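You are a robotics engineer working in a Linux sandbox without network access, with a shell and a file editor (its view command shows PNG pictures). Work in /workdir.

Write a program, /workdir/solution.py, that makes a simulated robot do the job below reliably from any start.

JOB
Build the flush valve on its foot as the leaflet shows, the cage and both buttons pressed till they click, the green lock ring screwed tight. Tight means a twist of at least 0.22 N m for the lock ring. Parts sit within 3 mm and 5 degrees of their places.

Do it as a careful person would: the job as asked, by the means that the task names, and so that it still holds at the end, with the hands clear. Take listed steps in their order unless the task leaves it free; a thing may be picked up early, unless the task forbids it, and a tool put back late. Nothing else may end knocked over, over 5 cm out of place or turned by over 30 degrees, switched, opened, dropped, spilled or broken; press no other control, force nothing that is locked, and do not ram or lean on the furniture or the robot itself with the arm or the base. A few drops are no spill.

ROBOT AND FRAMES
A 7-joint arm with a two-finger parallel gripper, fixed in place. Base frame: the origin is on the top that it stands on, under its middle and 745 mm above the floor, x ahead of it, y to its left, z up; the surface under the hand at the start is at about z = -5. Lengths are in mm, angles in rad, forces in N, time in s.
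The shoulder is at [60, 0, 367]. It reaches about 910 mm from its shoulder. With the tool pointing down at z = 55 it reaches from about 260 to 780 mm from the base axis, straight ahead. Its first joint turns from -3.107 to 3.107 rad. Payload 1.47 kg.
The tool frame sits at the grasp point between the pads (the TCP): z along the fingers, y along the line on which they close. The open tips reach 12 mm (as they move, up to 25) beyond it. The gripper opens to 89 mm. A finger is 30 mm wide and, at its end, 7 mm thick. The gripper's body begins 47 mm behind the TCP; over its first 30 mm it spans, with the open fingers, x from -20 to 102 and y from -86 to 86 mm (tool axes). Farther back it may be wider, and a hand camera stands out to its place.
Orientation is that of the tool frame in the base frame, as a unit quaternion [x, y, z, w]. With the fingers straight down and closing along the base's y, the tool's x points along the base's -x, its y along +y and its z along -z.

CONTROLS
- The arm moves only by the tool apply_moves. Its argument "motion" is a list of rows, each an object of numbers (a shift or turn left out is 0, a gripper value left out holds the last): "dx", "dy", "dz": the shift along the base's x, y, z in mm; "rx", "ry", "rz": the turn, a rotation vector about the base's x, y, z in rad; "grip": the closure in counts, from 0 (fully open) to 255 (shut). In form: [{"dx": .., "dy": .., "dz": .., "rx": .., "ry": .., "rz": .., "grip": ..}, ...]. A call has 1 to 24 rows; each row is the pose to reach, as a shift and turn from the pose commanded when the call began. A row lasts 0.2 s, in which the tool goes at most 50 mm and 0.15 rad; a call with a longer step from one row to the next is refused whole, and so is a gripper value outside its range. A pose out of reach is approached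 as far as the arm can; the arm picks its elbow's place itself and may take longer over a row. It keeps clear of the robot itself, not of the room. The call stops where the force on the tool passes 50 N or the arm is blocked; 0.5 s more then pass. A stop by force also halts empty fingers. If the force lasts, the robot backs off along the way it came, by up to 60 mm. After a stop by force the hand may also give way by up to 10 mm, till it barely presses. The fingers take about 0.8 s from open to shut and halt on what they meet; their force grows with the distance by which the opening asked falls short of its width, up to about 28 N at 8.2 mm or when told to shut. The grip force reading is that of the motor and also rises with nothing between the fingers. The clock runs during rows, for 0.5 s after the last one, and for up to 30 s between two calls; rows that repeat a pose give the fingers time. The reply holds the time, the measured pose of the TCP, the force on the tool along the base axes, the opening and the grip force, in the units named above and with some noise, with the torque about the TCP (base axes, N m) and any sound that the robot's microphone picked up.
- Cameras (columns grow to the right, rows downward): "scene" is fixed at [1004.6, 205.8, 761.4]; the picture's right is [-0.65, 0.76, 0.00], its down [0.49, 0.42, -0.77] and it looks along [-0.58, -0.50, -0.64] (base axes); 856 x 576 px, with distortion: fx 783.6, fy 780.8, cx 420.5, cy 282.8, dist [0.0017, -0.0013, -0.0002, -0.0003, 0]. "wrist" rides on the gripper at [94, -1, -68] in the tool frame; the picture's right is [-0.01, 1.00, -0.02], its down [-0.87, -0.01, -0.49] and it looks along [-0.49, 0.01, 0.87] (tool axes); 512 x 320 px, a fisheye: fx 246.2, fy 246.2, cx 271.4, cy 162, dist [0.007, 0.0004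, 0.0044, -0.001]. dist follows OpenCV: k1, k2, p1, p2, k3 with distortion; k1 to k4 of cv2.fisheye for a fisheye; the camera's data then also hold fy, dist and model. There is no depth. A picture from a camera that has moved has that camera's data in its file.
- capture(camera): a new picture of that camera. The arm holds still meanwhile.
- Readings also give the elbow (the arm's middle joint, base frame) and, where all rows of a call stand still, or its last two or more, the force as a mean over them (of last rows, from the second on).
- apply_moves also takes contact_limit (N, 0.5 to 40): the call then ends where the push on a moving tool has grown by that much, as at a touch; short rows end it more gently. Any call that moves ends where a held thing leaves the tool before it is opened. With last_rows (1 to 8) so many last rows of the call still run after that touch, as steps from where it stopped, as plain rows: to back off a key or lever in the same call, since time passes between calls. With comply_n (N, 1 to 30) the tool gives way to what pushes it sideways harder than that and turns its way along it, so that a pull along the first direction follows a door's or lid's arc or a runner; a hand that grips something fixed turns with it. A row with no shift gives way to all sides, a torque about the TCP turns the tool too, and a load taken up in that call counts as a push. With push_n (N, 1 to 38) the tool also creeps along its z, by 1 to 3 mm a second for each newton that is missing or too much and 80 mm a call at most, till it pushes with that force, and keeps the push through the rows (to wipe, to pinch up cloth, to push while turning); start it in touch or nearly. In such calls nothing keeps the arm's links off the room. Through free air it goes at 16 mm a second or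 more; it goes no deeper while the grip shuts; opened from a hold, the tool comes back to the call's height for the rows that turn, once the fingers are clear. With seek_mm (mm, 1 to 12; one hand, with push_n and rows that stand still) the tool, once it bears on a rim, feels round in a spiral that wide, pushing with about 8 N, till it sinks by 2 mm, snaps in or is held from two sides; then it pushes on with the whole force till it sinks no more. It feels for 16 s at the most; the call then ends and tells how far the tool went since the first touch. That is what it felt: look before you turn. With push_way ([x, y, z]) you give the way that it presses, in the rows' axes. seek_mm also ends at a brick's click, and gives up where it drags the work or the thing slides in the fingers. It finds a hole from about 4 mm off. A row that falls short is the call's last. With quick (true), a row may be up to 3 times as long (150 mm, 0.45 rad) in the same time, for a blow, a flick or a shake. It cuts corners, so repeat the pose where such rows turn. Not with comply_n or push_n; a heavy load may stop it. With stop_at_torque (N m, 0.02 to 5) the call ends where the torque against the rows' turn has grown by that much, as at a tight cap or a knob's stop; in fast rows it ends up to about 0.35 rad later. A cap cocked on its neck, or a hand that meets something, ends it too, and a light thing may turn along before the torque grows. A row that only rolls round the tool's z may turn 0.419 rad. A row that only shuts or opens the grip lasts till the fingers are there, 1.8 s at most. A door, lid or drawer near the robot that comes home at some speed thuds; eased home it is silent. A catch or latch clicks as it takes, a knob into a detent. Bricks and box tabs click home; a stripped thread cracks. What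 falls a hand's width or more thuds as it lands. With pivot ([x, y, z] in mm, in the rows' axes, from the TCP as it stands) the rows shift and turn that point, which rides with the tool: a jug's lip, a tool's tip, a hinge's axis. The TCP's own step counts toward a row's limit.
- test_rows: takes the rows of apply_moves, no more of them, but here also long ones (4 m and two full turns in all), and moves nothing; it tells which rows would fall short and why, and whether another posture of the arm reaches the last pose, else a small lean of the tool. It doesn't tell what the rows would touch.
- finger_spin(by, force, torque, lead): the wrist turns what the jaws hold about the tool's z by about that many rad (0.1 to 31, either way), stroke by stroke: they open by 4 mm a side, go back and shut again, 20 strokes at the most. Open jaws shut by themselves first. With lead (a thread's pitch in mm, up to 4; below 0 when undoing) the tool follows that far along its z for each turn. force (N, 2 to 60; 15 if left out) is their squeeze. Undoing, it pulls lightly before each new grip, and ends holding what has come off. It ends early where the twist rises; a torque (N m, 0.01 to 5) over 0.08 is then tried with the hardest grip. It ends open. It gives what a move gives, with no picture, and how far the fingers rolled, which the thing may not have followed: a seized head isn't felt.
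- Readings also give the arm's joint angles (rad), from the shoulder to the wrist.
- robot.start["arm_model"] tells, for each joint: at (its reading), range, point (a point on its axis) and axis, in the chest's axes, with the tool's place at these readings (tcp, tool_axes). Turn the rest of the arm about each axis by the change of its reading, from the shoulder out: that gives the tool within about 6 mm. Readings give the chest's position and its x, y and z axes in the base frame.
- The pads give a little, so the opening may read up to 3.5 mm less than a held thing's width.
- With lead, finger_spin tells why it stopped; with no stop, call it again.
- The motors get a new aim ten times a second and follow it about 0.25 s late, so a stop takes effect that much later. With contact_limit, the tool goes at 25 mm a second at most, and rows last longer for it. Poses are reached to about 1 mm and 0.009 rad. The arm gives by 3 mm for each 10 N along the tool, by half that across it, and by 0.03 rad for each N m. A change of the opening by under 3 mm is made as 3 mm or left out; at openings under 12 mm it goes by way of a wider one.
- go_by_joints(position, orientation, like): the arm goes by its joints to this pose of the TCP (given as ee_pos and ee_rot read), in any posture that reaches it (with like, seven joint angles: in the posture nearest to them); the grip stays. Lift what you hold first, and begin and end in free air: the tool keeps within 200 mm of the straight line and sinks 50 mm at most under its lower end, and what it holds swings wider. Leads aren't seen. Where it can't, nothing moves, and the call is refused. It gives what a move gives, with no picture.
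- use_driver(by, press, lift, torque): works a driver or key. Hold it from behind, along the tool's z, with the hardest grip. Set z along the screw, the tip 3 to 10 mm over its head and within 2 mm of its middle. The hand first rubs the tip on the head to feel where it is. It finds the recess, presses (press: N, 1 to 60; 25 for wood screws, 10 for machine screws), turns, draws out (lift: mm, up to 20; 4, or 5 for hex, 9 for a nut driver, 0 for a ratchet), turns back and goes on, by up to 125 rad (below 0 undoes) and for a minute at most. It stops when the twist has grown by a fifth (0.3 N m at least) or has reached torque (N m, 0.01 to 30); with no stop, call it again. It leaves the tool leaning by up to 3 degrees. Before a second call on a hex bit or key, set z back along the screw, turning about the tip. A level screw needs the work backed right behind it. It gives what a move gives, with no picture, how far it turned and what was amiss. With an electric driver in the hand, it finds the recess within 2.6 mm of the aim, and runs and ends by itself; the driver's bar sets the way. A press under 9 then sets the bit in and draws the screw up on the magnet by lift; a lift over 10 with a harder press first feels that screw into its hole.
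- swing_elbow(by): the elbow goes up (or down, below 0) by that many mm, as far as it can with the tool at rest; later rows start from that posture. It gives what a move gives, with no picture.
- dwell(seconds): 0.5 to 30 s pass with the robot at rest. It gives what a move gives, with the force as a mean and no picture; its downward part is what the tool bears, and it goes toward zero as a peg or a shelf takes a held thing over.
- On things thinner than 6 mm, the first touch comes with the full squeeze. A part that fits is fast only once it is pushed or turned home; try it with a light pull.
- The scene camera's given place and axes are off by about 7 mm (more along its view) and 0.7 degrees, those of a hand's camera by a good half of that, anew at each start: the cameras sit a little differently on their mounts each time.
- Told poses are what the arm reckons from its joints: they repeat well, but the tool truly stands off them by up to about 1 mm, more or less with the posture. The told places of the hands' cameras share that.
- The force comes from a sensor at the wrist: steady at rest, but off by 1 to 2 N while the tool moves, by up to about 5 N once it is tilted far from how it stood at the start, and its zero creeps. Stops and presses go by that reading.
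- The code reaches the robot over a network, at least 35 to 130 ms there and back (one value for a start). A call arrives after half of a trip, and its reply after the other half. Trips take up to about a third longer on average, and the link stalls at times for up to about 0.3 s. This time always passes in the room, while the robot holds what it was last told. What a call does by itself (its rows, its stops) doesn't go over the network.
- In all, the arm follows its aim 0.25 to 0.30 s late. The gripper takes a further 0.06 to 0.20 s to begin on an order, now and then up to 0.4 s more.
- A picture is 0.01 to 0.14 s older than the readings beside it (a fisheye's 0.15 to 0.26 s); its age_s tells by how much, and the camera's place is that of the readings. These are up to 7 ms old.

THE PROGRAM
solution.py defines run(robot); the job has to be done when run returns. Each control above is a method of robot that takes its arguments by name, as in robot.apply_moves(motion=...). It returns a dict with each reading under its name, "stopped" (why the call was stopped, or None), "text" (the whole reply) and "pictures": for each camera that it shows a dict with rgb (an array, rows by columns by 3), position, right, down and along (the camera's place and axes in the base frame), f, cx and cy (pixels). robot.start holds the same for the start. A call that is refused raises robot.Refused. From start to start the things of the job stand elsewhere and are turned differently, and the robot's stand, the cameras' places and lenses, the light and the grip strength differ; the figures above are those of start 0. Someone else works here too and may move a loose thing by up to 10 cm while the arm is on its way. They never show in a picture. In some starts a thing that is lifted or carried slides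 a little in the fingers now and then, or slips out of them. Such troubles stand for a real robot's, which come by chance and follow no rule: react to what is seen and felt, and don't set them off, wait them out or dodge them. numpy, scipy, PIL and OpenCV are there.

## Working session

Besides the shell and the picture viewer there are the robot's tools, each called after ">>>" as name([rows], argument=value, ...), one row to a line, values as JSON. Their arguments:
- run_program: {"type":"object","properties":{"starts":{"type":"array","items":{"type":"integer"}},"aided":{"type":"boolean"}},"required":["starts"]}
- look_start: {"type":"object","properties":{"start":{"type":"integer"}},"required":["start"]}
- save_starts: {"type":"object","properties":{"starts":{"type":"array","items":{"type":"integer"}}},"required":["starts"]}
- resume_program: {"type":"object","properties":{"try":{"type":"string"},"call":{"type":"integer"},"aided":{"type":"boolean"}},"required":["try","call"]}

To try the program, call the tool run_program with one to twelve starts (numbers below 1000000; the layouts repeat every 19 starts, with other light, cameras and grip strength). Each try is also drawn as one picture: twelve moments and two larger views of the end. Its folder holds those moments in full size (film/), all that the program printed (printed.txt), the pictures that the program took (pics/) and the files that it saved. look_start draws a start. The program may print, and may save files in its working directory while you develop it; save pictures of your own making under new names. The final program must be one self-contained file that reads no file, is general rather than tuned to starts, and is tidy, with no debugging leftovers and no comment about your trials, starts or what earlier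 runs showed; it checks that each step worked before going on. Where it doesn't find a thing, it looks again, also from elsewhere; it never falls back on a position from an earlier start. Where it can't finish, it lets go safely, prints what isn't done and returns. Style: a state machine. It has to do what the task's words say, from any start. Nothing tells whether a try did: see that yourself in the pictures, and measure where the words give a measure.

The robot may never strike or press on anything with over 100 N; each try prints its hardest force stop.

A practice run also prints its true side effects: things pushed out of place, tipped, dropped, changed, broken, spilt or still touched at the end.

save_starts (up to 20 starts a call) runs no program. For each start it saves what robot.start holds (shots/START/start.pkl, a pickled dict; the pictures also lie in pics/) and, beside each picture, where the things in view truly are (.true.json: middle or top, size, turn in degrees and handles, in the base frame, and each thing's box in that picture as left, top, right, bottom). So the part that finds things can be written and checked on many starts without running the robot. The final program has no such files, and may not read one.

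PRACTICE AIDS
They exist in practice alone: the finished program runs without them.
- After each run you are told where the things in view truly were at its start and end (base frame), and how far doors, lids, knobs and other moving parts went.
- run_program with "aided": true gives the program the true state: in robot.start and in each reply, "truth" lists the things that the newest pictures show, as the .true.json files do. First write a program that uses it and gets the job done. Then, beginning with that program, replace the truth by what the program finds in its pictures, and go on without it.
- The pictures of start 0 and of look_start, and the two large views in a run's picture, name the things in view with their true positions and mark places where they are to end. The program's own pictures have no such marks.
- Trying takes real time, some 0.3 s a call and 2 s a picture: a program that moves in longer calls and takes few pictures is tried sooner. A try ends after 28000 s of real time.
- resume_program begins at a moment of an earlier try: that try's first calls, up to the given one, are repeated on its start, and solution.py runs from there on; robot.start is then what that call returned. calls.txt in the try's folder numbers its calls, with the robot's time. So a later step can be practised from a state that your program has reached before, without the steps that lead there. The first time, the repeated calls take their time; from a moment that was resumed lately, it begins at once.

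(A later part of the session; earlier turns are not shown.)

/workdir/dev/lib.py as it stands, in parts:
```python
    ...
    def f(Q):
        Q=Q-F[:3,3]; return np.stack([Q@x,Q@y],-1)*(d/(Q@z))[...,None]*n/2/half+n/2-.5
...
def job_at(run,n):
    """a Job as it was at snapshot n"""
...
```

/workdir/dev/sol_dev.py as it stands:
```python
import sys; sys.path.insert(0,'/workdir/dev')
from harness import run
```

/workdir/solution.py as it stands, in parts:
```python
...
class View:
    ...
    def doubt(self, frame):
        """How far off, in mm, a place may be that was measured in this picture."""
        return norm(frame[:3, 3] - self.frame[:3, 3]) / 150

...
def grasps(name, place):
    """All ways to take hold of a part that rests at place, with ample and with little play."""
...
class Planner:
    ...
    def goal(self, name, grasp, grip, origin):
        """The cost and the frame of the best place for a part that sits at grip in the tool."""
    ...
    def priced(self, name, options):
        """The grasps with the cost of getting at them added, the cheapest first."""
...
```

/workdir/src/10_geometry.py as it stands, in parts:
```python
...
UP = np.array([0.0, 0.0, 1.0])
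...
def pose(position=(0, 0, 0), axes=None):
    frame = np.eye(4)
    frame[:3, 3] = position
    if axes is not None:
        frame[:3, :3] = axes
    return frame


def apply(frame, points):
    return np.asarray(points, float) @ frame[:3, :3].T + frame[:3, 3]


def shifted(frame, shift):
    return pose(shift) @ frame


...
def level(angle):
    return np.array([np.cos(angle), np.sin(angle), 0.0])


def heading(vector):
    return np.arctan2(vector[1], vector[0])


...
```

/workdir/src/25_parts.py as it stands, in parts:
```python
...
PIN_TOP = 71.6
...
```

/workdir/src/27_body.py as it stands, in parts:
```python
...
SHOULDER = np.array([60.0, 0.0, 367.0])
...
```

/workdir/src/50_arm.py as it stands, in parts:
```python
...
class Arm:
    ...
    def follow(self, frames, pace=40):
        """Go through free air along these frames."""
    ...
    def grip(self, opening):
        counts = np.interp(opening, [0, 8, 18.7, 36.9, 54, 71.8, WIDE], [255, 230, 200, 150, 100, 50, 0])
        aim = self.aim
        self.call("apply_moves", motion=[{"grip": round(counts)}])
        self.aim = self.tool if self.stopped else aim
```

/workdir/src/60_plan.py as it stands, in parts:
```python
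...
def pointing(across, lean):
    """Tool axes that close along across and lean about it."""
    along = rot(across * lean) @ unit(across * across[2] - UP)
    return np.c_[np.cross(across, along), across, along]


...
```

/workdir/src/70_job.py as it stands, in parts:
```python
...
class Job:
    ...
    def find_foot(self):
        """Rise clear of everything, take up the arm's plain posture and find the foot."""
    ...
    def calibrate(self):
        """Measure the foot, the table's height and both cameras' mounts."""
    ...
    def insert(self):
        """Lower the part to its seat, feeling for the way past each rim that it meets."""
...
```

View /workdir/runs/028_start32/film.png

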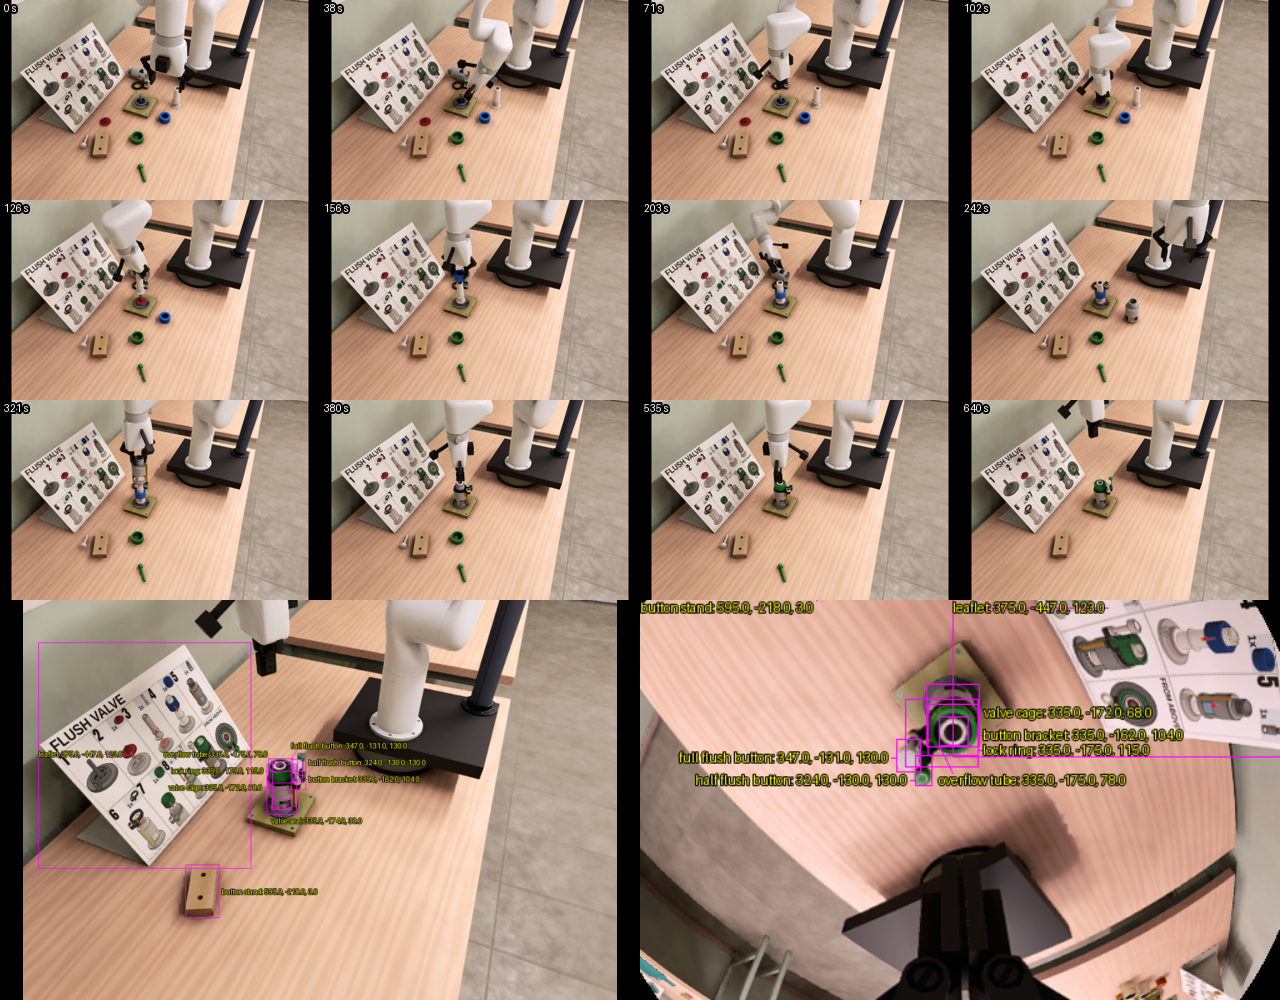

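```bash
cd /workdir; cat dev/lib.py | head -70; for s in 13 14; do grep -n -E "^way|TROUBLE|stopped" runs/027_start$s/log.txt | awk 'NR>8' | cut -c1-220 | head -24; done
```

```text
import glob,pickle,json,sys,time
for _f in sorted(glob.glob('/workdir/src/*.py')): exec(compile(open(_f).read(),_f,'exec'))
np.set_printoptions(precision=2,suppress=True,linewidth=170)
def virt(v,c,half,n):
    F=v.frame; c=np.asarray(c,float)
    z=unit(c-F[:3,3]); x=unit(F[:3,0]-z*(z@F[:3,0])); y=np.cross(z,x)
    if v.fisheye and y[2]>0: x,y=-x,-y
    g=(np.arange(n)+.5-n/2)*2*half/n
    uv=v.project(c+g[None,:,None]*x+g[:,None,None]*y).astype(np.float32)
    im=cv2.remap(v.rgb[:,:,::-1].astype(np.uint8),uv[...,0],uv[...,1],cv2.INTER_CUBIC)
    d=norm(c-F[:3,3])
    def f(Q):
        Q=Q-F[:3,3]; return np.stack([Q@x,Q@y],-1)*(d/(Q@z))[...,None]*n/2/half+n/2-.5
    return im,f
def overlay(v,shape,T,n=400,half=None,others=(),c=None,col=(255,0,255)):
    im,f=virt(v,apply(T,shape.middle) if c is None else c,half or shape.span*1.1,n)
    P,_,g=v.outline(shape,T,others)
    for u in f(apply(T,P[g>0])): cv2.circle(im,(int(u[0]*16),int(u[1]*16)),14,col,-1,cv2.LINE_AA,4)
    return im
def sheet(ims,w,name):
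    while len(ims)%w: ims=ims+[ims[0]*0]
    cv2.imwrite(name,np.vstack([np.hstack(ims[i:i+w]) for i in range(0,len(ims),w)]))
def load(i):
    s=pickle.load(open(f'/workdir/shots/{i}/start.pkl','rb'))
    tr={t['name']:t for c in ('scene','wrist') for t in json.load(open(f'/workdir/shots/{i}/pics/000_{c}.true.json'))['things']}
    return s,tr
def draw(im,v,shape,T,col=(255,0,255),sc=1):
    P,_,g=v.outline(shape,T)
    for u in v.project(apply(T,P[g>0])): cv2.circle(im,tuple((((u+.5)*sc-.5)*16).astype(int).tolist()),12,col,-1,cv2.LINE_AA,4)
def colmap(v):
    c=v.colours; return np.clip(sum(c[k][...,None]*np.array(x) for k,x in dict(red=(0,0,255),blue=(255,0,0),green=(0,200,0),yellow=(0,255,255),black=(120,0,120),grey=(100,100,100),white=(150,150,150)).items()),0,255).astype(np.uint8)

_logf=None
def log(*a):
    t=' '.join(f'{x:.2f}' if isinstance(x,(float,np.floating)) else str(x) for x in a)
    if _logf: _logf.write(t+'\n'); _logf.flush()
    else: print(t)
class _Fake:
    def __init__(s,st): s.start=st
def restore(run,n,mounts=None):
    """arm, world, view, job-dict as they were when view n was taken"""
    run=glob.glob(f'/workdir/runs/{run}')[0]; d=pickle.load(open(f'{run}/views/{n}.pkl','rb'))
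    a=Arm(_Fake(load(0)[0])); vars(a).update(d['arm']); w=World(); vars(w).update(d['world'])
    for k,e in d['mounts'].items(): a.mounts[k].error=e
    if mounts: a.mounts=mounts
    c='wrist' if d['pic'].get('model')=='fisheye' else 'scene'
    a.robot.capture=lambda camera:{'pictures':{c:d['pic']}}
    return a,w,a.view(c),d

def views(run): return sorted(int(f.split('/')[-1][:-4]) for f in glob.glob(f'/workdir/runs/{run}/views/*'))
def job_at(run,n):
    """a Job as it was at snapshot n"""
    d=pickle.load(open(f'/workdir/runs/{run}/snap/{n}.pkl','rb')); j=Job(_Fake(load(0)[0])); vars(j).update(d['job']); vars(j.world).update(d['world']); vars(j.arm).update(d['arm']); j.planner.failures=d['failures']
    if j.grasp: j.grasp=Grasp(*j.grasp)
    for k,e in d['mounts'].items(): j.arm.mounts[k].error=e
    for m in views(run)[::-1]:
        if m<=n:
            v=restore(run,m,j.arm.mounts)[2]
            if not v.fisheye: j.world.overview=v; break
    return j
42:   # 21 apply {'contact_limit': 3, 'n': 21} 51.40 [335.6, -174.6, 88.9] F [-0.3, 0.1, 1.6] o 0.00 stopped in row 17: TOUCH
88:way 0 spare 13.18 q [-0.86  0.76  0.24  2.65  0.   -1.04 -0.23]
108:way 260 spare 2.00 q [-0.54  1.13  0.04  1.77  1.05  1.64  0.24]
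110:   # 35 apply {'n': 20} 81.90 [476.8, 24.9, 98.7] F [0.9, 0.6, 1.9] o 17.70 stops so far: 1, the hardest at 54 N / stopped in row 20: the force on the tool passed its limit at 54 N (the readings are from after the st
111:TROUBLE carry ['valve seal'] stopped in row 20: the force on the tool passed its limit at 54 N (the readings are from after the stop); the commanded pose is now the measured one 
116:way 0 spare 2.00 q [-0.54  1.13  0.04  1.77  1.05  1.64  0.24]
117:   # 38 apply {'n': 6} 87.10 [478.4, 38.2, 89.0] F [-2.7, -0.6, 0.3] o 17.70 stops so far: 2, the hardest at 100 N / stopped in row 5: the force on the tool passed its limit at 100 N (the readings are from after the 
118:TROUBLE carry ['valve seal'] stopped in row 5: the force on the tool passed its limit at 100 N (the readings are from after the stop); the commanded pose is now the measured one 
123:way 0 spare 2.00 q [-0.54  1.13  0.04  1.77  1.05  1.64  0.24]
124:   # 41 apply {'n': 6} 92.20 [471.5, 44.6, 86.1] F [-0.3, 2.1, 1.3] o 17.70 stops so far: 3, the hardest at 100 N / stopped in row 5: the force on the tool passed its limit at 71 N (the readings are from after the st
125:TROUBLE carry ['valve seal'] stopped in row 5: the force on the tool passed its limit at 71 N (the readings are from after the stop); the commanded pose is now the measured one 
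130:way 0 spare 2.00 q [-0.6   1.03  0.03  2.07  0.98  1.56  0.05]
131:   # 44 apply {'n': 8} 97.60 [426.6, 50.9, 85.5] F [1.5, 0.3, 1.5] o 17.70 stops so far: 4, the hardest at 100 N / stopped in row 6: the force on the tool passed its limit at 66 N (the readings are from after the sto
132:TROUBLE carry ['valve seal'] stopped in row 6: the force on the tool passed its limit at 66 N (the readings are from after the stop); the commanded pose is now the measured one 
135:   # 46 apply {'contact_limit': 3, 'n': 24} 100.30 [426.7, 51.0, 85.3] F [-0.3, -0.5, 5.2] o 17.70 stops so far: 4, the hardest at 100 N / stopped in row 1: TOUCH
153:way 210 spare 2.00 q [ 0.12  0.78  0.26  2.78 -0.22 -1.12 -0.37]
171:way 260 spare 2.00 q [-0.19  1.06  0.03  1.95  0.87  1.62  0.12]
174:   # 64 apply {'n': 10} 137.20 [347.9, 161.0, 85.8] F [-12.7, -5.5, 3.8] o 17.70 stops so far: 5, the hardest at 125 N / stopped in row 9: the force on the tool passed its limit at 125 N (the readings are from after 
175:TROUBLE carry ['valve seal'] stopped in row 9: the force on the tool passed its limit at 125 N (the readings are from after the stop); the commanded pose is now the measured one 
177:   # 65 dwell {'seconds': 1.5} 137.80 [353.4, 162.5, 85.0] F [0.9, 1.4, 0.9] o 17.70 mean force: [16.11, 4.3, 45.2] / stops so far: 6, the hardest at 125 N / stopped: the force on the tool passed its limit at 84 N (t
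180:way 0 spare 2.00 q [-0.19  1.06  0.03  1.95  0.87  1.62  0.12]
181:   # 67 apply {'n': 6} 140.90 [353.3, 160.7, 82.2] F [2.2, 4.5, 0.5] o 17.70 stops so far: 7, the hardest at 126 N / stopped in row 5: the force on the tool passed its limit at 126 N (the readings are from after the 
182:TROUBLE carry ['valve seal'] stopped in row 5: the force on the tool passed its limit at 126 N (the readings are from after the stop); the commanded pose is now the measured one 
184:   # 68 dwell {'seconds': 1.5} 141.50 [352.2, 160.7, 83.4] F [-2.9, -0.5, 3.4] o 17.70 mean force: [5.51, 1.11, 45.8] / stops so far: 8, the hardest at 126 N / stopped: the force on the tool passed its limit at 81 N 
42:   # 21 apply {'contact_limit': 3, 'n': 21} 53.30 [243.4, -307.8, 91.1] F [0.1, -0.1, 1.1] o 0.00 stopped in row 17: TOUCH
76:way 0 spare 10.15 q [-1.15  0.76  0.26  2.66 -0.   -1.05 -0.25]
96:way 260 spare 2.00 q [-1.12  1.11 -0.02  1.79 -0.61  1.74 -0.15]
98:   # 35 apply {'n': 20} 84.10 [30.7, -300.1, 134.6] F [1.9, 1.8, 0.1] o 18.10 stops so far: 1, the hardest at 79 N / stopped in row 18: the force on the tool passed its limit at 79 N (the readings are from after the s
99:TROUBLE carry ['valve seal'] stopped in row 18: the force on the tool passed its limit at 79 N (the readings are from after the stop); the commanded pose is now the measured one 
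104:way 0 spare 2.00 q [-1.12  1.11 -0.02  1.79 -0.61  1.74 -0.15]
105:   # 38 apply {'n': 8} 89.80 [27.4, -299.9, 91.9] F [0.5, -3.1, 2.8] o 18.10 stops so far: 2, the hardest at 82 N / stopped in row 7: the force on the tool passed its limit at 82 N (the readings are from after the st
106:TROUBLE carry ['valve seal'] stopped in row 7: the force on the tool passed its limit at 82 N (the readings are from after the stop); the commanded pose is now the measured one 
111:way 0 spare 2.00 q [-1.12  1.11 -0.02  1.79 -0.61  1.74 -0.15]
112:   # 41 apply {'n': 6} 95.30 [21.6, -299.7, 83.9] F [0.7, 3.5, 1.3] o 18.10 stops so far: 3, the hardest at 121 N / stopped in row 5: the force on the tool passed its limit at 121 N (the readings are from after the s
113:TROUBLE carry ['valve seal'] stopped in row 5: the force on the tool passed its limit at 121 N (the readings are from after the stop); the commanded pose is now the measured one 
118:way 0 spare 2.00 q [-1.12  1.11 -0.02  1.79 -0.61  1.74 -0.15]
119:   # 44 apply {'n': 5} 101.20 [22.6, -300.0, 85.7] F [-0.1, 0.4, 1.9] o 18.10 stops so far: 4, the hardest at 121 N / stopped in row 4: the force on the tool passed its limit at 69 N (the readings are from after the 
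120:TROUBLE carry ['valve seal'] stopped in row 4: the force on the tool passed its limit at 69 N (the readings are from after the stop); the commanded pose is now the measured one 
123:   # 46 apply {'contact_limit': 3, 'n': 24} 104.10 [22.5, -300.0, 85.6] F [0.6, 0.4, 7.4] o 18.10 stops so far: 4, the hardest at 121 N / stopped in row 1: TOUCH
138:TROUBLE approach ['valve seal'] no way to take the valve seal 
154:TROUBLE approach ['valve seal'] no way to take the valve seal 
171:TROUBLE approach ['valve seal'] no way to take the valve seal 
188:TROUBLE approach ['valve seal'] no way to take the valve seal 
193:TROUBLE recover ['valve seal'] the arm fell short 
198:TROUBLE recover ['valve seal'] the arm fell short 
203:TROUBLE recover ['valve seal'] the arm fell short 
208:TROUBLE recover ['valve seal'] the arm fell short 
213:TROUBLE recover ['valve seal'] the arm fell short 
```

```bash
cd /workdir && cp dev/sol_dev.py solution.py && cat dev/ed.py && sed -n 125,156p runs/027_start14/log.txt | cut -c1-200; cat > dev/q1.py <<'E'
from lib import *
import lib
import os
ns=sorted(int(f[:-4]) for f in os.listdir('/workdir/runs/027_start14/snap')); print(ns)
n=[x for x in ns if x>49][0]
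j=job_at('027_start14',n)
w=j.world
print({k:(v[:3,3].round(0),round(v[2,2],2),round(w.doubt[k],1)) for k,v in w.places.items()})
P=j.planner
G=P.priced(j.part,list(grasps(j.part,w.places[j.part])))
for u in('mount','turn','fetch'):
    g=[x for x in G if x.use==u][:3]
    print(u,[(round(x.cost,1),round(P.goal(j.part,x,inv(x.tool)@x.place,x.tool)[0],1)) for x in g])
E
./py q1.py
```

```text
import glob
def _p(p): return glob.glob(f'/workdir/src/{p}*')[0]
def sub(p,a,b):
    p=_p(p); s=open(p).read(); assert s.count(a)==1,(p,a,s.count(a)); open(p,'w').write(s.replace(a,b))
def span(p,a,b,new):
    """replace from the start of a up to the start of b"""
    p=_p(p); s=open(p).read(); assert s.count(a)==1,(p,a,s.count(a)); i=s.index(a); j=s.index(b,i+len(a)) if b else len(s); open(p,'w').write(s[:i]+new+s[j:])
   # 48 apply {'n': 7} 107.70 [69.0, -327.0, 110.3] F [0.6, 0.7, 1.9] o 27.90 stops so far: 4, the hardest at 121 N
   view 49 wrist
on seat valve seal 0.00 0.00 [0. 0. 0.] 0.00
== locate ['valve seal'] call 49 cpu 21
   view 50 scene
track s lock ring share 1.00 was 0.98 score 0.98 at [ 435.32 -130.8     6.6 ] up 1.00 moved 0.49
track s overflow tube share 1.00 was 0.96 score 0.96 at [ 580.81 -207.48   46.95] up 1.00 moved 0.01
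track s button bracket share 1.00 was 0.92 score 0.92 at [ 296.91 -103.8     4.7 ] up 1.00 moved 1.72
track s half flush button share 1.00 was 0.94 score 0.94 at [ 457.92 -253.63    1.21] up 0.08 moved 4.75
track s full flush button share 1.00 was 0.97 score 0.97 at [ 480.87 -434.07    2.96] up 0.13 moved 3.33
track s button stand share 0.98 was 0.92 score 0.92 at [ 553.44 -297.13    7.85] up 1.00 moved 5.07
found s valve seal 0.92 [ -42.8 -263.7    2.2] 1.00
== approach ['valve seal'] call 50 cpu 21
TROUBLE approach ['valve seal'] no way to take the valve seal 
== recover ['valve seal'] call 50 cpu 21
   # 51 dwell {'seconds': 1.5} 110.70 [68.8, -326.9, 110.3] F [0.6, 0.6, 1.9] o 27.90 mean force: [0.53, 0.65, 1.91] / stops so far: 4, the hardest at 121 N
   # 52 apply {'n': 1, 'grip': 147} 111.80 [68.8, -326.9, 110.3] F [0.5, 0.7, 1.9] o 38.00 mean force: [0.53, 0.63, 1.93] / stops so far: 4, the hardest at 121 N
   # 53 apply {'n': 7} 113.90 [115.5, -354.6, 135.6] F [0.2, 0.7, 1.8] o 38.00 stops so far: 4, the hardest at 121 N
   view 54 wrist
== locate ['valve seal'] call 54 cpu 21
   view 55 scene
track s valve seal share 1.00 was 0.91 score 0.91 at [ -42.83 -263.7     2.2 ] up 1.00 moved 0.03
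track s lock ring share 1.00 was 0.98 score 0.98 at [ 435.32 -130.81    6.6 ] up 1.00 moved 0.49
track s overflow tube share 1.00 was 0.96 score 0.96 at [ 580.81 -207.48   46.95] up 1.00 moved 0.00
track s button bracket share 1.00 was 0.92 score 0.92 at [ 296.91 -103.81    4.7 ] up 1.00 moved 1.73
track s half flush button share 1.00 was 0.94 score 0.94 at [ 457.91 -253.62    1.21] up 0.08 moved 4.76
track s full flush button share 1.00 was 0.97 score 0.97 at [ 480.86 -434.08    2.96] up 0.13 moved 3.32
track s button stand share 0.98 was 0.92 score 0.92 at [ 553.47 -297.13    7.85] up 1.00 moved 5.09
== approach ['valve seal'] call 55 cpu 22
TROUBLE approach ['valve seal'] no way to take the valve seal 
== recover ['valve seal'] call 55 cpu 22
   # 56 dwell {'seconds': 1.5} 116.90 [115.4, -354.6, 135.5] F [0.2, 0.6, 1.7] o 38.00 mean force: [0.14, 0.68, 1.74] / stops so far: 4, the hardest at 121 N
[0, 3, 22, 23, 26, 33, 35, 37, 38, 40, 41, 43, 44, 49, 50, 54, 55, 59, 60, 64, 65, 68, 71, 74, 77, 80, 83, 86]
{'leaflet': (array([ 299., -504.,   -5.]), np.float64(1.0), 8), 'foot': (array([ 240., -304.,   -5.]), np.float64(1.0), 0.5), 'float': (array([  96., -455.,   -5.]), np.float64(1.0), np.float64(1.9)), 'lock ring': (array([ 435., -131.,   -5.]), np.float64(1.0), np.float64(2.6)), 'valve cage': (array([ 152., -360.,   24.]), np.float64(-0.0), np.float64(1.4)), 'overflow tube': (array([ 581., -207.,   -5.]), np.float64(1.0), np.float64(5.8)), 'button bracket': (array([ 286., -110.,   -5.]), np.float64(1.0), np.float64(2.1)), 'half flush button': (array([ 480., -238.,   -1.]), np.float64(0.08), np.float64(1.7)), 'full flush button': (array([ 482., -467.,   -1.]), np.float64(0.13), np.float64(1.7)), 'button stand': (array([ 549., -300.,   -5.]), np.float64(1.0), np.float64(1.8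)), 'valve seal': (array([ -43., -264.,   -5.]), np.float64(1.0), np.float64(7.9))}
mount [(np.float64(2.4), np.float64(2.4)), (np.float64(2.4), np.float64(2.4)), (np.float64(2.5), np.float64(2.4))]
turn []
fetch [(np.float64(3.8), np.float64(0.9)), (np.float64(3.8), np.float64(0.8)), (np.float64(3.9), np.float64(0.3))]
```

>>> run_program(starts=[32], aided=true)

```text
start 32: the program ran to its end; ended at 570 s after 232 calls; force stops 0; side effects: none; picture: runs/029_start32/film.png
truly, at the start (base frame, mm): valve seal middle [483.0, -274.0, -2.0], turned 99.0 degrees; overflow tube middle [267.0, -31.0, 43.0], turned -170.0 degrees; float middle [371.0, -45.0, 4.0], turned -62.0 degrees; button bracket middle [215.0, -240.0, 0.0], turned -161.0 degrees; valve cage middle [155.0, -279.0, 17.0], turned -6.0 degrees; lock ring middle [510.0, -106.0, 2.0], turned 86.0 degrees; full flush button middle [601.0, -289.0, -2.0], turned 144.0 degrees; half flush button middle [633.0, -25.0, -4.0], turned -28.0 degrees; button stand middle [595.0, -218.0, 3.0], turned -153.0 degrees
truly, at the end (base frame, mm): valve seal middle [335.0, -175.0, 30.0], turned 106.0 degrees; overflow tube middle [335.0, -175.0, 78.0], turned -168.0 degrees; button bracket middle [335.0, -162.0, 104.0], turned -179.0 degrees; valve cage middle [335.0, -172.0, 68.0], turned -179.0 degrees; lock ring middle [335.0, -175.0, 115.0], turned 79.0 degrees; full flush button middle [346.0, -130.0, 130.0], turned 5.0 degrees; half flush button middle [323.0, -131.0, 130.0], turned 20.0 degrees; leaflet middle [375.0, -447.0, 123.0], turned 179.0 degrees; button stand middle [595.0, -218.0, 3.0], turned -153.0 degrees
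The flush valve is built.
```

```bash
cd /workdir && ./sm '029*'; grep -n "finge" runs/029_start32/log.txt | cut -c1-400; grep -n dwell runs/028_start32/calls.txt; cat > solution.py <<'E'
def run(robot):
    print(robot.start['text'][:900]); print(robot.start['stopped'])
E
```

```text
## 029_start32
26 seal mount 17: L0.89 H0.46/0.70 SLID(3,3) f36.3 f36.0 s1.2 f1.1 V0.82/0.81/1.6 
47 tube mount 28: L0.40 TRUE(3 -0 1 t0) H0.61/0.68 f-0.5 V0.58/0.77/0.9 
65 float mount 48: L0.96 H0.83/0.84 f0.2 V0.67/0.97/0.1 
89 cage stand 58: L0.87 TRUE(-1 -0 -2 t0) H0.55/0.72 d2.7 
113 cage mount 37: L0.92 H0.69/0.71 f1.2 snap28 V0.83/0.79/0.8 
136 bracket mount 54: L0.78 H0.53/0.76 SLID(3,0) f2.2 V0.63/0.75/1.7 
154 ring mount 49: L0.96 H0.76/0.88 f16.9 f17.0 s5.6 f5.6 spin-6.1 spin-6.1T V0.84/0.98/0.3 S0.87/-0.1 
183 half mount 15: L0.94 H0.89/0.92 f1.4 t0.1 snap28 V0.81/0.75/0.1 
209 full mount 21: L0.74 H0.85/0.91 f2.1 t0.0 snap15 V0.72/0.69/0.2
410:   # 171 finge {'by': 31, 'force': 20, 'torque': 0.35, 'lead': 2} 432.90 [334.0, -174.6, 140.0] F [-0.1, 0.5, -0.2] o 73.10 mean force: [-0.18, 0.59, -0.02] / fingers rolled: 17.977 / strokes: 7
412:   # 172 finge {'by': 31, 'force': 20, 'torque': 0.35, 'lead': 2} 455.50 [334.3, -174.5, 140.0] F [-0.4, 0.2, 0.2] o 72.70 mean force: [-0.32, 0.38, -0.06] / fingers rolled: 0.716 / strokes: 2 / stopped: the twist at the wrist rose to the torque asked for
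137:137 316.0 s dwell
190:190 453.5 s dwell
```

>>> resume_program(try="028_start32", call=189)

```text
start 32: the program ran to its end; ended at 451 s after 0 calls; force stops 0; side effects: fv lock is still touched; picture: runs/030_start32/film.png
truly, at the start (base frame, mm): valve seal middle [483.0, -274.0, -2.0], turned 99.0 degrees; overflow tube middle [267.0, -31.0, 43.0], turned -170.0 degrees; float middle [371.0, -45.0, 4.0], turned -62.0 degrees; button bracket middle [215.0, -240.0, 0.0], turned -161.0 degrees; valve cage middle [155.0, -279.0, 17.0], turned -6.0 degrees; lock ring middle [510.0, -106.0, 2.0], turned 86.0 degrees; full flush button middle [601.0, -289.0, -2.0], turned 144.0 degrees; half flush button middle [633.0, -25.0, -4.0], turned -28.0 degrees; button stand middle [595.0, -218.0, 3.0], turned -153.0 degrees
truly, at the end (base frame, mm): valve seal middle [335.0, -174.0, 30.0], turned 102.0 degrees; overflow tube middle [335.0, -175.0, 78.0], turned -169.0 degrees; button bracket middle [335.0, -162.0, 106.0], turned -180.0 degrees; valve cage middle [335.0, -171.0, 70.0], turned -178.0 degrees; lock ring middle [336.0, -174.0, 120.0], turned -43.0 degrees; full flush button middle [601.0, -289.0, -2.0], turned 144.0 degrees; half flush button middle [633.0, -25.0, -4.0], turned -28.0 degrees; leaflet middle [375.0, -447.0, 123.0], turned 179.0 degrees; button stand middle [595.0, -218.0, 3.0], turned -153.0 degrees
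clock: 451.4
ee_pos: [335.2, -174.1, 145.2]
ee_rot: [0.997, -0.077, 0.001, 0.003]
ft_force: [0.2, 0.5, 0.1]
ft_torque: [-0.09, -0.06, -0.01]
opening: 49.3
gripper_force: 28.2
joint angles: [-0.457, -0.089, -0.11, 2.766, -0.03, 0.459, -0.386]
elbow: [81.0, -17.1, 663.0]
chest position: [0.0, -0.0, 366.9]
chest axes: [[1.0, 0.0, 0.0], [0.0, 1.0, 0.0], [0.0, 0.0, 1.0]]
heard: pop
fingers rolled: 8.552
strokes: 5
stopped: it has come off its thread and is still held
it has come off its thread and is still held
```

```bash
cd /workdir && sed -n 120,189p runs/028_start32/calls.txt | awk '{printf "%s %s %s | ", $1,$2,substr($4,1,5)}' | sed 's/-[0-9]* / /g'
```

```text
120 280.4 apply | 121 282.3 apply | 122 282.4 captu | 123 284.2 apply | 124 286.3 apply | 125 291.0 apply | 126 292.1 apply | 127 292.2 captu | 128 294.9 apply | 129 300.4 apply | 130 305.3 apply | 131 306.6 apply | 132 308.0 apply | 133 309.3 apply | 134 310.8 apply | 135 312.2 apply | 136 313.9 apply | 137 316.0 dwell | 138 320.7 apply | 139 322.2 apply | 140 322.3 captu | 141 325.0 apply | 142 330.5 apply | 143 335.3 apply | 144 336.9 apply | 145 339.1 apply | 146 341.4 apply | 147 343.6 apply | 148 345.1 apply | 149 347.2 apply | 150 347.4 captu | 151 347.9 captu | 152 352.7 apply | 153 354.0 apply | 154 354.1 captu | 155 356.2 apply | 156 357.2 apply | 157 361.1 apply | 158 362.9 apply | 159 363.1 captu | 160 364.9 apply | 161 366.9 apply | 162 370.1 apply | 163 370.2 captu | 164 372.2 apply | 165 376.5 apply | 166 377.5 apply | 167 379.6 apply | 168 379.7 captu | 169 380.0 captu | 170 382.8 apply | 171 384.1 apply | 172 384.3 captu | 173 385.8 apply | 174 386.7 apply | 175 390.5 apply | 176 392.4 apply | 177 392.5 captu | 178 394.4 apply | 179 396.4 apply | 180 399.9 apply | 181 400.1 captu | 182 401.8 apply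 | 183 404.6 apply | 184 405.9 apply | 185 409.8 apply | 186 411.0 apply | 187 412.1 apply | 188 413.8 apply | 189 451.4 finge | 
```

>>> resume_program(try="028_start32", call=136)

```text
start 32: the program ran to its end; ended at 314 s after 0 calls; force stops 0; side effects: fv cage is still touched; picture: runs/031_start32/film.png
truly, at the start (base frame, mm): valve seal middle [483.0, -274.0, -2.0], turned 99.0 degrees; overflow tube middle [267.0, -31.0, 43.0], turned -170.0 degrees; float middle [371.0, -45.0, 4.0], turned -62.0 degrees; button bracket middle [215.0, -240.0, 0.0], turned -161.0 degrees; valve cage middle [155.0, -279.0, 17.0], turned -6.0 degrees; lock ring middle [510.0, -106.0, 2.0], turned 86.0 degrees; full flush button middle [601.0, -289.0, -2.0], turned 144.0 degrees; half flush button middle [633.0, -25.0, -4.0], turned -28.0 degrees; button stand middle [595.0, -218.0, 3.0], turned -153.0 degrees
truly, at the end (base frame, mm): valve seal middle [335.0, -174.0, 30.0], turned 102.0 degrees; overflow tube middle [335.0, -175.0, 78.0], turned -168.0 degrees; button bracket middle [215.0, -240.0, 0.0], turned -161.0 degrees; valve cage middle [336.0, -171.0, 71.0], turned -176.0 degrees; lock ring middle [510.0, -106.0, 2.0], turned 86.0 degrees; full flush button middle [601.0, -289.0, -2.0], turned 144.0 degrees; half flush button middle [633.0, -25.0, -4.0], turned -28.0 degrees; leaflet middle [375.0, -447.0, 123.0], turned 179.0 degrees; button stand middle [595.0, -218.0, 3.0], turned -153.0 degrees
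clock: 313.9
ee_pos: [334.8, -174.0, 128.2]
ee_rot: [0.909, 0.417, 0.003, 0.002]
ft_force: [0.7, -1.1, -0.5]
ft_torque: [-0.11, -0.13, -0.74]
opening: 36.7
gripper_force: 28.4
joint angles: [-0.733, -0.026, 0.171, 2.773, 0.017, 0.386, -1.438]
elbow: [99.0, -23.1, 661.0]
joints allow a turn about the tool's z of: [4.538, -1.571]
chest position: [0.0, -0.0, 366.9]
chest axes: [[1.0, 0.0, 0.0], [0.0, 1.0, 0.0], [0.0, 0.0, 1.0]]
None
```

>>> resume_program(try="028_start32", call=188)

```text
start 32: the program ran to its end; ended at 414 s after 0 calls; force stops 0; side effects: none; picture: runs/032_start32/film.png
truly, at the start (base frame, mm): valve seal middle [483.0, -274.0, -2.0], turned 99.0 degrees; overflow tube middle [267.0, -31.0, 43.0], turned -170.0 degrees; float middle [371.0, -45.0, 4.0], turned -62.0 degrees; button bracket middle [215.0, -240.0, 0.0], turned -161.0 degrees; valve cage middle [155.0, -279.0, 17.0], turned -6.0 degrees; lock ring middle [510.0, -106.0, 2.0], turned 86.0 degrees; full flush button middle [601.0, -289.0, -2.0], turned 144.0 degrees; half flush button middle [633.0, -25.0, -4.0], turned -28.0 degrees; button stand middle [595.0, -218.0, 3.0], turned -153.0 degrees
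truly, at the end (base frame, mm): valve seal middle [335.0, -174.0, 30.0], turned 102.0 degrees; overflow tube middle [335.0, -175.0, 78.0], turned -169.0 degrees; button bracket middle [335.0, -162.0, 105.0], turned -179.0 degrees; valve cage middle [335.0, -172.0, 69.0], turned -177.0 degrees; lock ring middle [335.0, -175.0, 122.0], turned 87.0 degrees; full flush button middle [601.0, -289.0, -2.0], turned 144.0 degrees; half flush button middle [633.0, -25.0, -4.0], turned -28.0 degrees; leaflet middle [375.0, -447.0, 123.0], turned 179.0 degrees; button stand middle [595.0, -218.0, 3.0], turned -153.0 degrees
clock: 414.2
ee_pos: [334.5, -173.5, 146.4]
ee_rot: [0.874, -0.486, 0.002, 0.004]
ft_force: [-0.2, 0.3, 0.2]
ft_torque: [-0.03, -0.03, 0.0]
opening: 59.0
gripper_force: 0.1
joint angles: [-0.73, -0.098, 0.176, 2.77, 0.021, 0.463, 0.442]
elbow: [83.0, -9.1, 664.0]
joints allow a turn about the tool's z of: [2.618, -3.491]
chest position: [0.0, -0.0, 366.9]
chest axes: [[1.0, 0.0, 0.0], [0.0, 1.0, 0.0], [0.0, 0.0, 1.0]]
None
```

```bash
cd /workdir && grep -E "^foot|^pin" runs/029_start32/log.txt; cat > solution.py <<'E'
def run(robot):
    def show(r,tag):
        print(tag,r['clock'],r['ee_pos'],r['ft_force'],r['ft_torque'],r['opening'],[l for l in r['text'].split('\n') if l.startswith(('heard','stop','fingers','strokes'))],[(t['name'][-5:],t['centre'],t.get('tilt')) for t in r.get('truth') or [] if t['name'] in('valve cage','lock ring')])
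    show(robot.dwell(seconds=1),'dwell')
    show(robot.apply_moves(motion=[{'grip':85}]),'open')
    robot.capture(camera='scene')
    show(robot.apply_moves(motion=[{'grip':255}]),'shut')
    for f in (5,10,20,30,2):
        r=robot.apply_moves(motion=[{}]*8,push_n=f); robot.capture(camera='scene'); show(r,f)
    show(robot.dwell(seconds=1),'dwell')
E
```

```text
foot [ 334.28 -174.39   -9.72] 91.37 [0.95 0.35 0.8  0.38] [-3.47 -3.13 -2.97  0.41  0.06 -0.34]
pin [-0.38 -0.11 -0.48]
foot [ 334.26 -174.38  -10.2 ] 91.36 [0.94 0.36 0.8  0.36] [-3.48 -3.22 -2.61  0.43  0.06 -0.33]
```

>>> resume_program(try="028_start32", call=189, aided=true)

```text
start 32: the program ran to its end; ended at 470 s after 15 calls; force stops 0; side effects: fv lock is still touched; picture: runs/033_start32/film.png
truly, at the start (base frame, mm): valve seal middle [483.0, -274.0, -2.0], turned 99.0 degrees; overflow tube middle [267.0, -31.0, 43.0], turned -170.0 degrees; float middle [371.0, -45.0, 4.0], turned -62.0 degrees; button bracket middle [215.0, -240.0, 0.0], turned -161.0 degrees; valve cage middle [155.0, -279.0, 17.0], turned -6.0 degrees; lock ring middle [510.0, -106.0, 2.0], turned 86.0 degrees; full flush button middle [601.0, -289.0, -2.0], turned 144.0 degrees; half flush button middle [633.0, -25.0, -4.0], turned -28.0 degrees; button stand middle [595.0, -218.0, 3.0], turned -153.0 degrees
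truly, at the end (base frame, mm): valve seal middle [335.0, -174.0, 30.0], turned 102.0 degrees; overflow tube middle [335.0, -175.0, 78.0], turned -169.0 degrees; button bracket middle [334.0, -163.0, 106.0], turned -178.0 degrees; valve cage middle [335.0, -172.0, 69.0], turned -179.0 degrees; lock ring middle [335.0, -175.0, 120.0], turned -43.0 degrees; full flush button middle [601.0, -289.0, -2.0], turned 144.0 degrees; half flush button middle [633.0, -25.0, -4.0], turned -28.0 degrees; leaflet middle [375.0, -447.0, 123.0], turned 179.0 degrees; button stand middle [595.0, -218.0, 3.0], turned -153.0 degrees
dwell 453.0 [335.2, -174.1, 145.2] [-0.1, 0.5, 0.4] [-0.09, -0.1, -0.01] 49.3 [] [(' cage', [335.0, -171.0, 70.0], 0), (' ring', [336.0, -174.0, 120.0], 0)]
open 454.3 [335.2, -174.1, 145.1] [-0.2, 0.7, 0.1] [-0.1, -0.04, 0.01] 59.0 [] [(' cage', [335.0, -171.0, 69.0], 0), (' ring', [335.0, -174.0, 120.0], 0)]
shut 456.2 [335.3, -174.1, 145.2] [-0.2, 0.5, 0.3] [-0.08, -0.03, -0.01] 49.3 [] [(' cage', [335.0, -171.0, 69.0], 0), (' ring', [335.0, -174.0, 120.0], 0)]
5 458.5 [336.1, -174.5, 145.1] [-1.5, 0.2, 4.8] [-0.07, 0.08, -0.01] 49.3 [] [(' cage', [336.0, -172.0, 69.0], 0), (' ring', [336.0, -175.0, 120.0], 0)]
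10 460.9 [336.4, -174.9, 145.0] [-2.6, 1.4, 9.8] [-0.02, 0.14, 0.0] 49.3 [] [(' cage', [336.0, -172.0, 69.0], 0), (' ring', [336.0, -175.0, 120.0], 0)]
20 463.4 [338.5, -176.0, 144.3] [-1.9, 2.5, 19.4] [0.11, -0.02, 0.01] 49.3 [] [(' cage', [337.0, -173.0, 69.0], 2), (' ring', [338.0, -176.0, 119.0], 2)]
30 465.8 [339.2, -176.6, 135.3] [-2.7, 2.9, 24.1] [0.05, 0.02, -0.02] 49.3 [] [(' cage', [336.0, -173.0, 69.0], 2), (' ring', [338.0, -177.0, 119.0], 2)]
2 468.2 [336.3, -175.0, 135.8] [2.2, -0.4, 2.4] [-0.12, -0.28, -0.06] 49.3 [] [(' cage', [335.0, -172.0, 69.0], 0), (' ring', [335.0, -175.0, 120.0], 0)]
dwell 470.0 [336.2, -174.9, 135.8] [2.1, 0.0, 2.7] [-0.17, -0.26, -0.05] 49.3 [] [(' cage', [335.0, -172.0, 69.0], 0), (' ring', [335.0, -175.0, 120.0], 0)]
```

```bash
cd /workdir; for r in runs/025_* runs/029_*; do grep -B1 -m1 "finge {" $r/log.txt | cut -c1-130; grep "^foot" $r/log.txt | tail -1 | cut -c1-40; done; cat > solution.py <<'E'
import sys; sys.path.insert(0,'/workdir/dev')
import harness
from lib import *
def hook(job,st):
    job.find_foot(); job.calibrate(); a,w=job.arm,job.world
    out=heading(w.places["foot"][:3,3]-SHOULDER)-np.pi/2
    a.grip(22)
    for t in (-2.3,-2.3+np.pi/2,-2.3+np.pi,-2.3+1.5*np.pi):
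        T=pose(apply(w.places['foot'],(PIN_TOP+12)*UP),pointing(level(out+t),0))
        a.follow([shifted(T,(a.tool[2,3]-T[2,3])*UP),T],10)
        r0=(a.tool-T)[:2,3]; f0=a.force; a.grip(0); y=a.tool[:3,1]
        print('resid',r0,'y',y[:2],'F',round((a.force-f0)@y,1),'pin at',round((a.tool-T)[:3,3]@y,2),a.opening); a.grip(22)
    a.follow([shifted(a.tool,40*UP)])
run=lambda robot:harness.run(robot,hook=hook)
E
```

```text
   # 184 apply {'n': 5} 353.80 [238.1, -353.5, 149.1] F [0.0, 0.1, 0.5] o 59.30 
   # 185 finge {'by': 31, 'force': 20, 'torque': 0.35, 'lead': 2} 418.80 [237.0, -352.9, 143.9] F [0.3, 0.0, -0.1] o 73.30 mean fo
foot [ 237.54 -353.52   -7.  ] 84.56 [0.
   # 165 apply {'n': 6} 336.40 [342.0, 384.8, 151.6] F [-0.2, 0.7, 0.2] o 59.20 
   # 166 finge {'by': 31, 'force': 20, 'torque': 0.35, 'lead': 2} 409.40 [341.7, 384.9, 146.5] F [-0.5, 1.0, 0.2] o 72.80 mean for
foot [341.66 384.59  -5.  ] 136.91 [1.  
   # 160 apply {'n': 8} 342.70 [347.6, -74.7, 154.4] F [0.0, -0.3, -0.4] o 58.80 
   # 161 finge {'by': 31, 'force': 20, 'torque': 0.35, 'lead': 2} 416.60 [348.6, -74.8, 149.0] F [-0.1, 0.0, -0.2] o 74.00 mean fo
foot [348.38 -75.07  -1.9 ] 132.11 [1.09
   # 253 apply {'n': 6} 488.20 [303.0, -545.4, 149.4] F [-0.4, 0.7, 0.3] o 59.20 
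   # 254 finge {'by': 31, 'force': 20, 'torque': 0.35, 'lead': 2} 552.60 [303.5, -545.3, 144.6] F [-0.6, 0.6, -0.1] o 73.30 mean f
foot [ 303.21 -545.64   -6.7 ] -178.37 [
   # 188 apply {'n': 5} 384.80 [312.0, -256.6, 150.3] F [0.0, 0.1, 0.0] o 59.10 
   # 189 finge {'by': 31, 'force': 20, 'torque': 0.35, 'lead': 2} 450.20 [312.1, -257.0, 143.0] F [0.0, 0.3, -0.3] o 73.20 mean fo
foot [ 312.2  -256.68   -6.3 ] 85.28 [0.
   # 166 apply {'n': 6} 338.00 [547.1, -235.6, 149.3] F [-0.6, 0.5, 0.5] o 59.30 
   # 167 finge {'by': 31, 'force': 20, 'torque': 0.35, 'lead': 2} 411.90 [546.3, -235.5, 144.2] F [-1.0, 0.3, 0.1] o 72.80 mean fo
foot [ 546.26 -235.2    -7.1 ] 49.68 [0.
   # 170 apply {'n': 5} 369.00 [334.0, -173.8, 145.8] F [-0.2, 0.6, 0.0] o 59.00 
   # 171 finge {'by': 31, 'force': 20, 'torque': 0.35, 'lead': 2} 432.90 [334.0, -174.6, 140.0] F [-0.1, 0.5, -0.2] o 73.10 mean f
foot [ 334.26 -174.38  -10.2 ] 91.36 [0.
```

>>> run_program(starts=[32,15,17,22], aided=true)

```text
start 32: the program ran to its end; ended at 105 s after 37 calls; force stops 0; side effects: none; picture: runs/034_start32/film.png
truly, at the start (base frame, mm): valve seal middle [483.0, -274.0, -2.0], turned 99.0 degrees; overflow tube middle [267.0, -31.0, 43.0], turned -170.0 degrees; float middle [371.0, -45.0, 4.0], turned -62.0 degrees; button bracket middle [215.0, -240.0, 0.0], turned -161.0 degrees; valve cage middle [155.0, -279.0, 17.0], turned -6.0 degrees; lock ring middle [510.0, -106.0, 2.0], turned 86.0 degrees; full flush button middle [601.0, -289.0, -2.0], turned 144.0 degrees; half flush button middle [633.0, -25.0, -4.0], turned -28.0 degrees; button stand middle [595.0, -218.0, 3.0], turned -153.0 degrees
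truly, at the end (base frame, mm): valve seal middle [483.0, -274.0, -2.0], turned 99.0 degrees; overflow tube middle [267.0, -31.0, 43.0], turned -170.0 degrees; float middle [371.0, -45.0, 4.0], turned -62.0 degrees; button bracket middle [215.0, -240.0, 0.0], turned -161.0 degrees; valve cage middle [155.0, -279.0, 17.0], turned -6.0 degrees; lock ring middle [510.0, -106.0, 2.0], turned 86.0 degrees; full flush button middle [601.0, -289.0, -2.0], turned 144.0 degrees; half flush button middle [633.0, -25.0, -4.0], turned -28.0 degrees; leaflet middle [375.0, -447.0, 123.0], turned 179.0 degrees; button stand middle [595.0, -218.0, 3.0], turned -153.0 degrees
resid [0.22 0.12] y [-0.27  0.96] F -1.4 pin at -0.04 10.1
resid [-0.28 -0.08] y [-0.96 -0.27] F -0.3 pin at 0.01 10.1
resid [-0.08  0.02] y [ 0.27 -0.96] F 0.5 pin at -0.04 10.1
resid [-0.18  0.12] y [0.96 0.27] F 1.1 pin at 0.1 10.1

start 15: the program ran to its end; ended at 87 s after 37 calls; force stops 0; side effects: none; picture: runs/034_start15/film.png
truly, at the start (base frame, mm): valve seal middle [729.0, -462.0, 4.0], turned -116.0 degrees; overflow tube middle [658.0, -215.0, 49.0], turned 34.0 degrees; float middle [598.0, -229.0, 11.0], turned 161.0 degrees; button bracket middle [477.0, -108.0, 7.0], turned 171.0 degrees; valve cage middle [163.0, -265.0, 24.0], turned 176.0 degrees; lock ring middle [22.0, -281.0, 9.0], turned -6.0 degrees; full flush button middle [644.0, -425.0, 5.0], turned -31.0 degrees; half flush button middle [716.0, -382.0, 3.0], turned 86.0 degrees
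truly, at the end (base frame, mm): valve seal middle [729.0, -462.0, 4.0], turned -116.0 degrees; overflow tube middle [658.0, -215.0, 49.0], turned 34.0 degrees; float middle [598.0, -229.0, 11.0], turned 161.0 degrees; button bracket middle [477.0, -108.0, 7.0], turned 171.0 degrees; valve cage middle [163.0, -265.0, 24.0], turned 176.0 degrees; lock ring middle [22.0, -281.0, 9.0], turned -6.0 degrees; full flush button middle [644.0, -425.0, 5.0], turned -31.0 degrees; half flush button middle [716.0, -382.0, 3.0], turned 86.0 degrees; button stand middle [610.0, -326.0, 10.0], turned -138.0 degrees; leaflet middle [333.0, -549.0, 129.0], turned 175.0 degrees
resid [ 0.12 -0.13] y [-0.12  0.99] F 0.6 pin at -0.14 10.1
resid [0.02 0.07] y [-0.99 -0.12] F -1.2 pin at 0.02 10.1
resid [ 0.12 -0.73] y [ 0.12 -0.99] F 1.1 pin at 0.36 10.1
resid [-0.38 -0.73] y [0.99 0.12] F 2.7 pin at -0.06 10.1

start 17: the program ran to its end; ended at 86 s after 37 calls; force stops 0; side effects: none; picture: runs/034_start17/film.png
truly, at the start (base frame, mm): valve seal middle [202.0, -291.0, 7.0], turned -136.0 degrees; overflow tube middle [571.0, -131.0, 52.0], turned -112.0 degrees; float middle [711.0, -140.0, 13.0], turned 6.0 degrees; button bracket middle [438.0, -223.0, 9.0], turned -174.0 degrees; valve cage middle [263.0, -26.0, 26.0], turned 126.0 degrees; lock ring middle [27.0, -155.0, 11.0], turned -137.0 degrees; full flush button middle [428.0, -51.0, 7.0], turned 54.0 degrees; half flush button middle [502.0, -103.0, 5.0], turned 64.0 degrees
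truly, at the end (base frame, mm): valve seal middle [202.0, -291.0, 7.0], turned -136.0 degrees; overflow tube middle [571.0, -131.0, 52.0], turned -112.0 degrees; float middle [711.0, -140.0, 13.0], turned 6.0 degrees; button bracket middle [438.0, -223.0, 9.0], turned -174.0 degrees; valve cage middle [263.0, -26.0, 26.0], turned 126.0 degrees; lock ring middle [27.0, -155.0, 11.0], turned -137.0 degrees; full flush button middle [428.0, -51.0, 7.0], turned 54.0 degrees; half flush button middle [502.0, -103.0, 5.0], turned 64.0 degrees; leaflet middle [315.0, -433.0, 132.0], turned 177.0 degrees; button stand middle [577.0, -241.0, 12.0], turned 161.0 degrees
resid [-0.08  0.7 ] y [-0.23  0.97] F -1.9 pin at -0.13 10.0
resid [0.02 0.4 ] y [-0.97 -0.23] F 0.1 pin at 0.08 10.0
resid [0.22 0.2 ] y [ 0.23 -0.97] F 0.9 pin at 0.07 10.0
resid [ 0.62 -0.1 ] y [0.97 0.24] F 0.8 pin at 0.05 10.0

start 22: the program ran to its end; ended at 90 s after 37 calls; force stops 0; side effects: none; picture: runs/034_start22/film.png
truly, at the start (base frame, mm): valve seal middle [506.0, 504.0, 4.0], turned 145.0 degrees; overflow tube middle [110.0, 311.0, 49.0], turned 65.0 degrees; float middle [294.0, 388.0, 10.0], turned -148.0 degrees; button bracket middle [408.0, 329.0, 6.0], turned -134.0 degrees; valve cage middle [213.0, 108.0, 23.0], turned 8.0 degrees; lock ring middle [403.0, 154.0, 8.0], turned 51.0 degrees; full flush button middle [66.0, 447.0, 4.0], turned 35.0 degrees; half flush button middle [189.0, 414.0, 3.0], turned -74.0 degrees; button stand middle [311.0, 604.0, 9.0], turned -37.0 degrees
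truly, at the end (base frame, mm): valve seal middle [506.0, 504.0, 4.0], turned 145.0 degrees; overflow tube middle [110.0, 311.0, 49.0], turned 65.0 degrees; float middle [294.0, 388.0, 10.0], turned -148.0 degrees; button bracket middle [408.0, 329.0, 6.0], turned -134.0 degrees; valve cage middle [213.0, 108.0, 23.0], turned 8.0 degrees; lock ring middle [403.0, 154.0, 8.0], turned 51.0 degrees; full flush button middle [66.0, 447.0, 4.0], turned 35.0 degrees; half flush button middle [189.0, 414.0, 3.0], turned -74.0 degrees; leaflet middle [570.0, 221.0, 129.0], turned -92.0 degrees; button stand middle [311.0, 604.0, 9.0], turned -37.0 degrees
resid [-0.15 -0.2 ] y [-0.99 -0.14] F -2.3 pin at -0.32 9.9
resid [0.35 0.1 ] y [ 0.14 -0.99] F -0.0 pin at -0.15 9.9
resid [-0.85  0.2 ] y [0.99 0.14] F 3.0 pin at 0.39 9.9
resid [ 0.05 -0.4 ] y [-0.14  0.99] F 1.5 pin at -0.19 9.9
```

```bash
cd /workdir && cat > solution.py <<'E'
import os
def run(robot):
    def show(r,tag):
        print(tag,r['clock'],r['ee_pos'],r['ft_force'],r['ft_torque'],r['opening'],[l[:40] for l in r['text'].split('\n') if l.startswith(('heard','stop','fingers','strokes'))],[(t['centre'],t.get('turn')) for t in r.get('truth') or [] if t['name'] in('valve cage','lock ring')])
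    n=len([d for d in os.listdir('/workdir/runs') if d>'035'])
    if n==1:
        for s in range(2):
            show(robot.apply_moves(motion=[{'grip':125}]),'shut')
            for k in range(4):
                show(robot.apply_moves(motion=[{'rz':-.3,'dz':-.1},{'rz':-.6,'dz':-.2},{'rz':-.6,'dz':-.2}]),'turn')
            robot.apply_moves(motion=[{'grip':85}]); robot.apply_moves(motion=[{'rz':.3*k} for k in range(1,9)]); robot.capture(camera='scene')
    else:
        for k in range(6):
            r=robot.finger_spin(by=2.6,force=20,torque=.35,lead=2); show(r,'spin'); robot.capture(camera='scene')
            if r['stopped']: break
E
```

```text
(no output)
```

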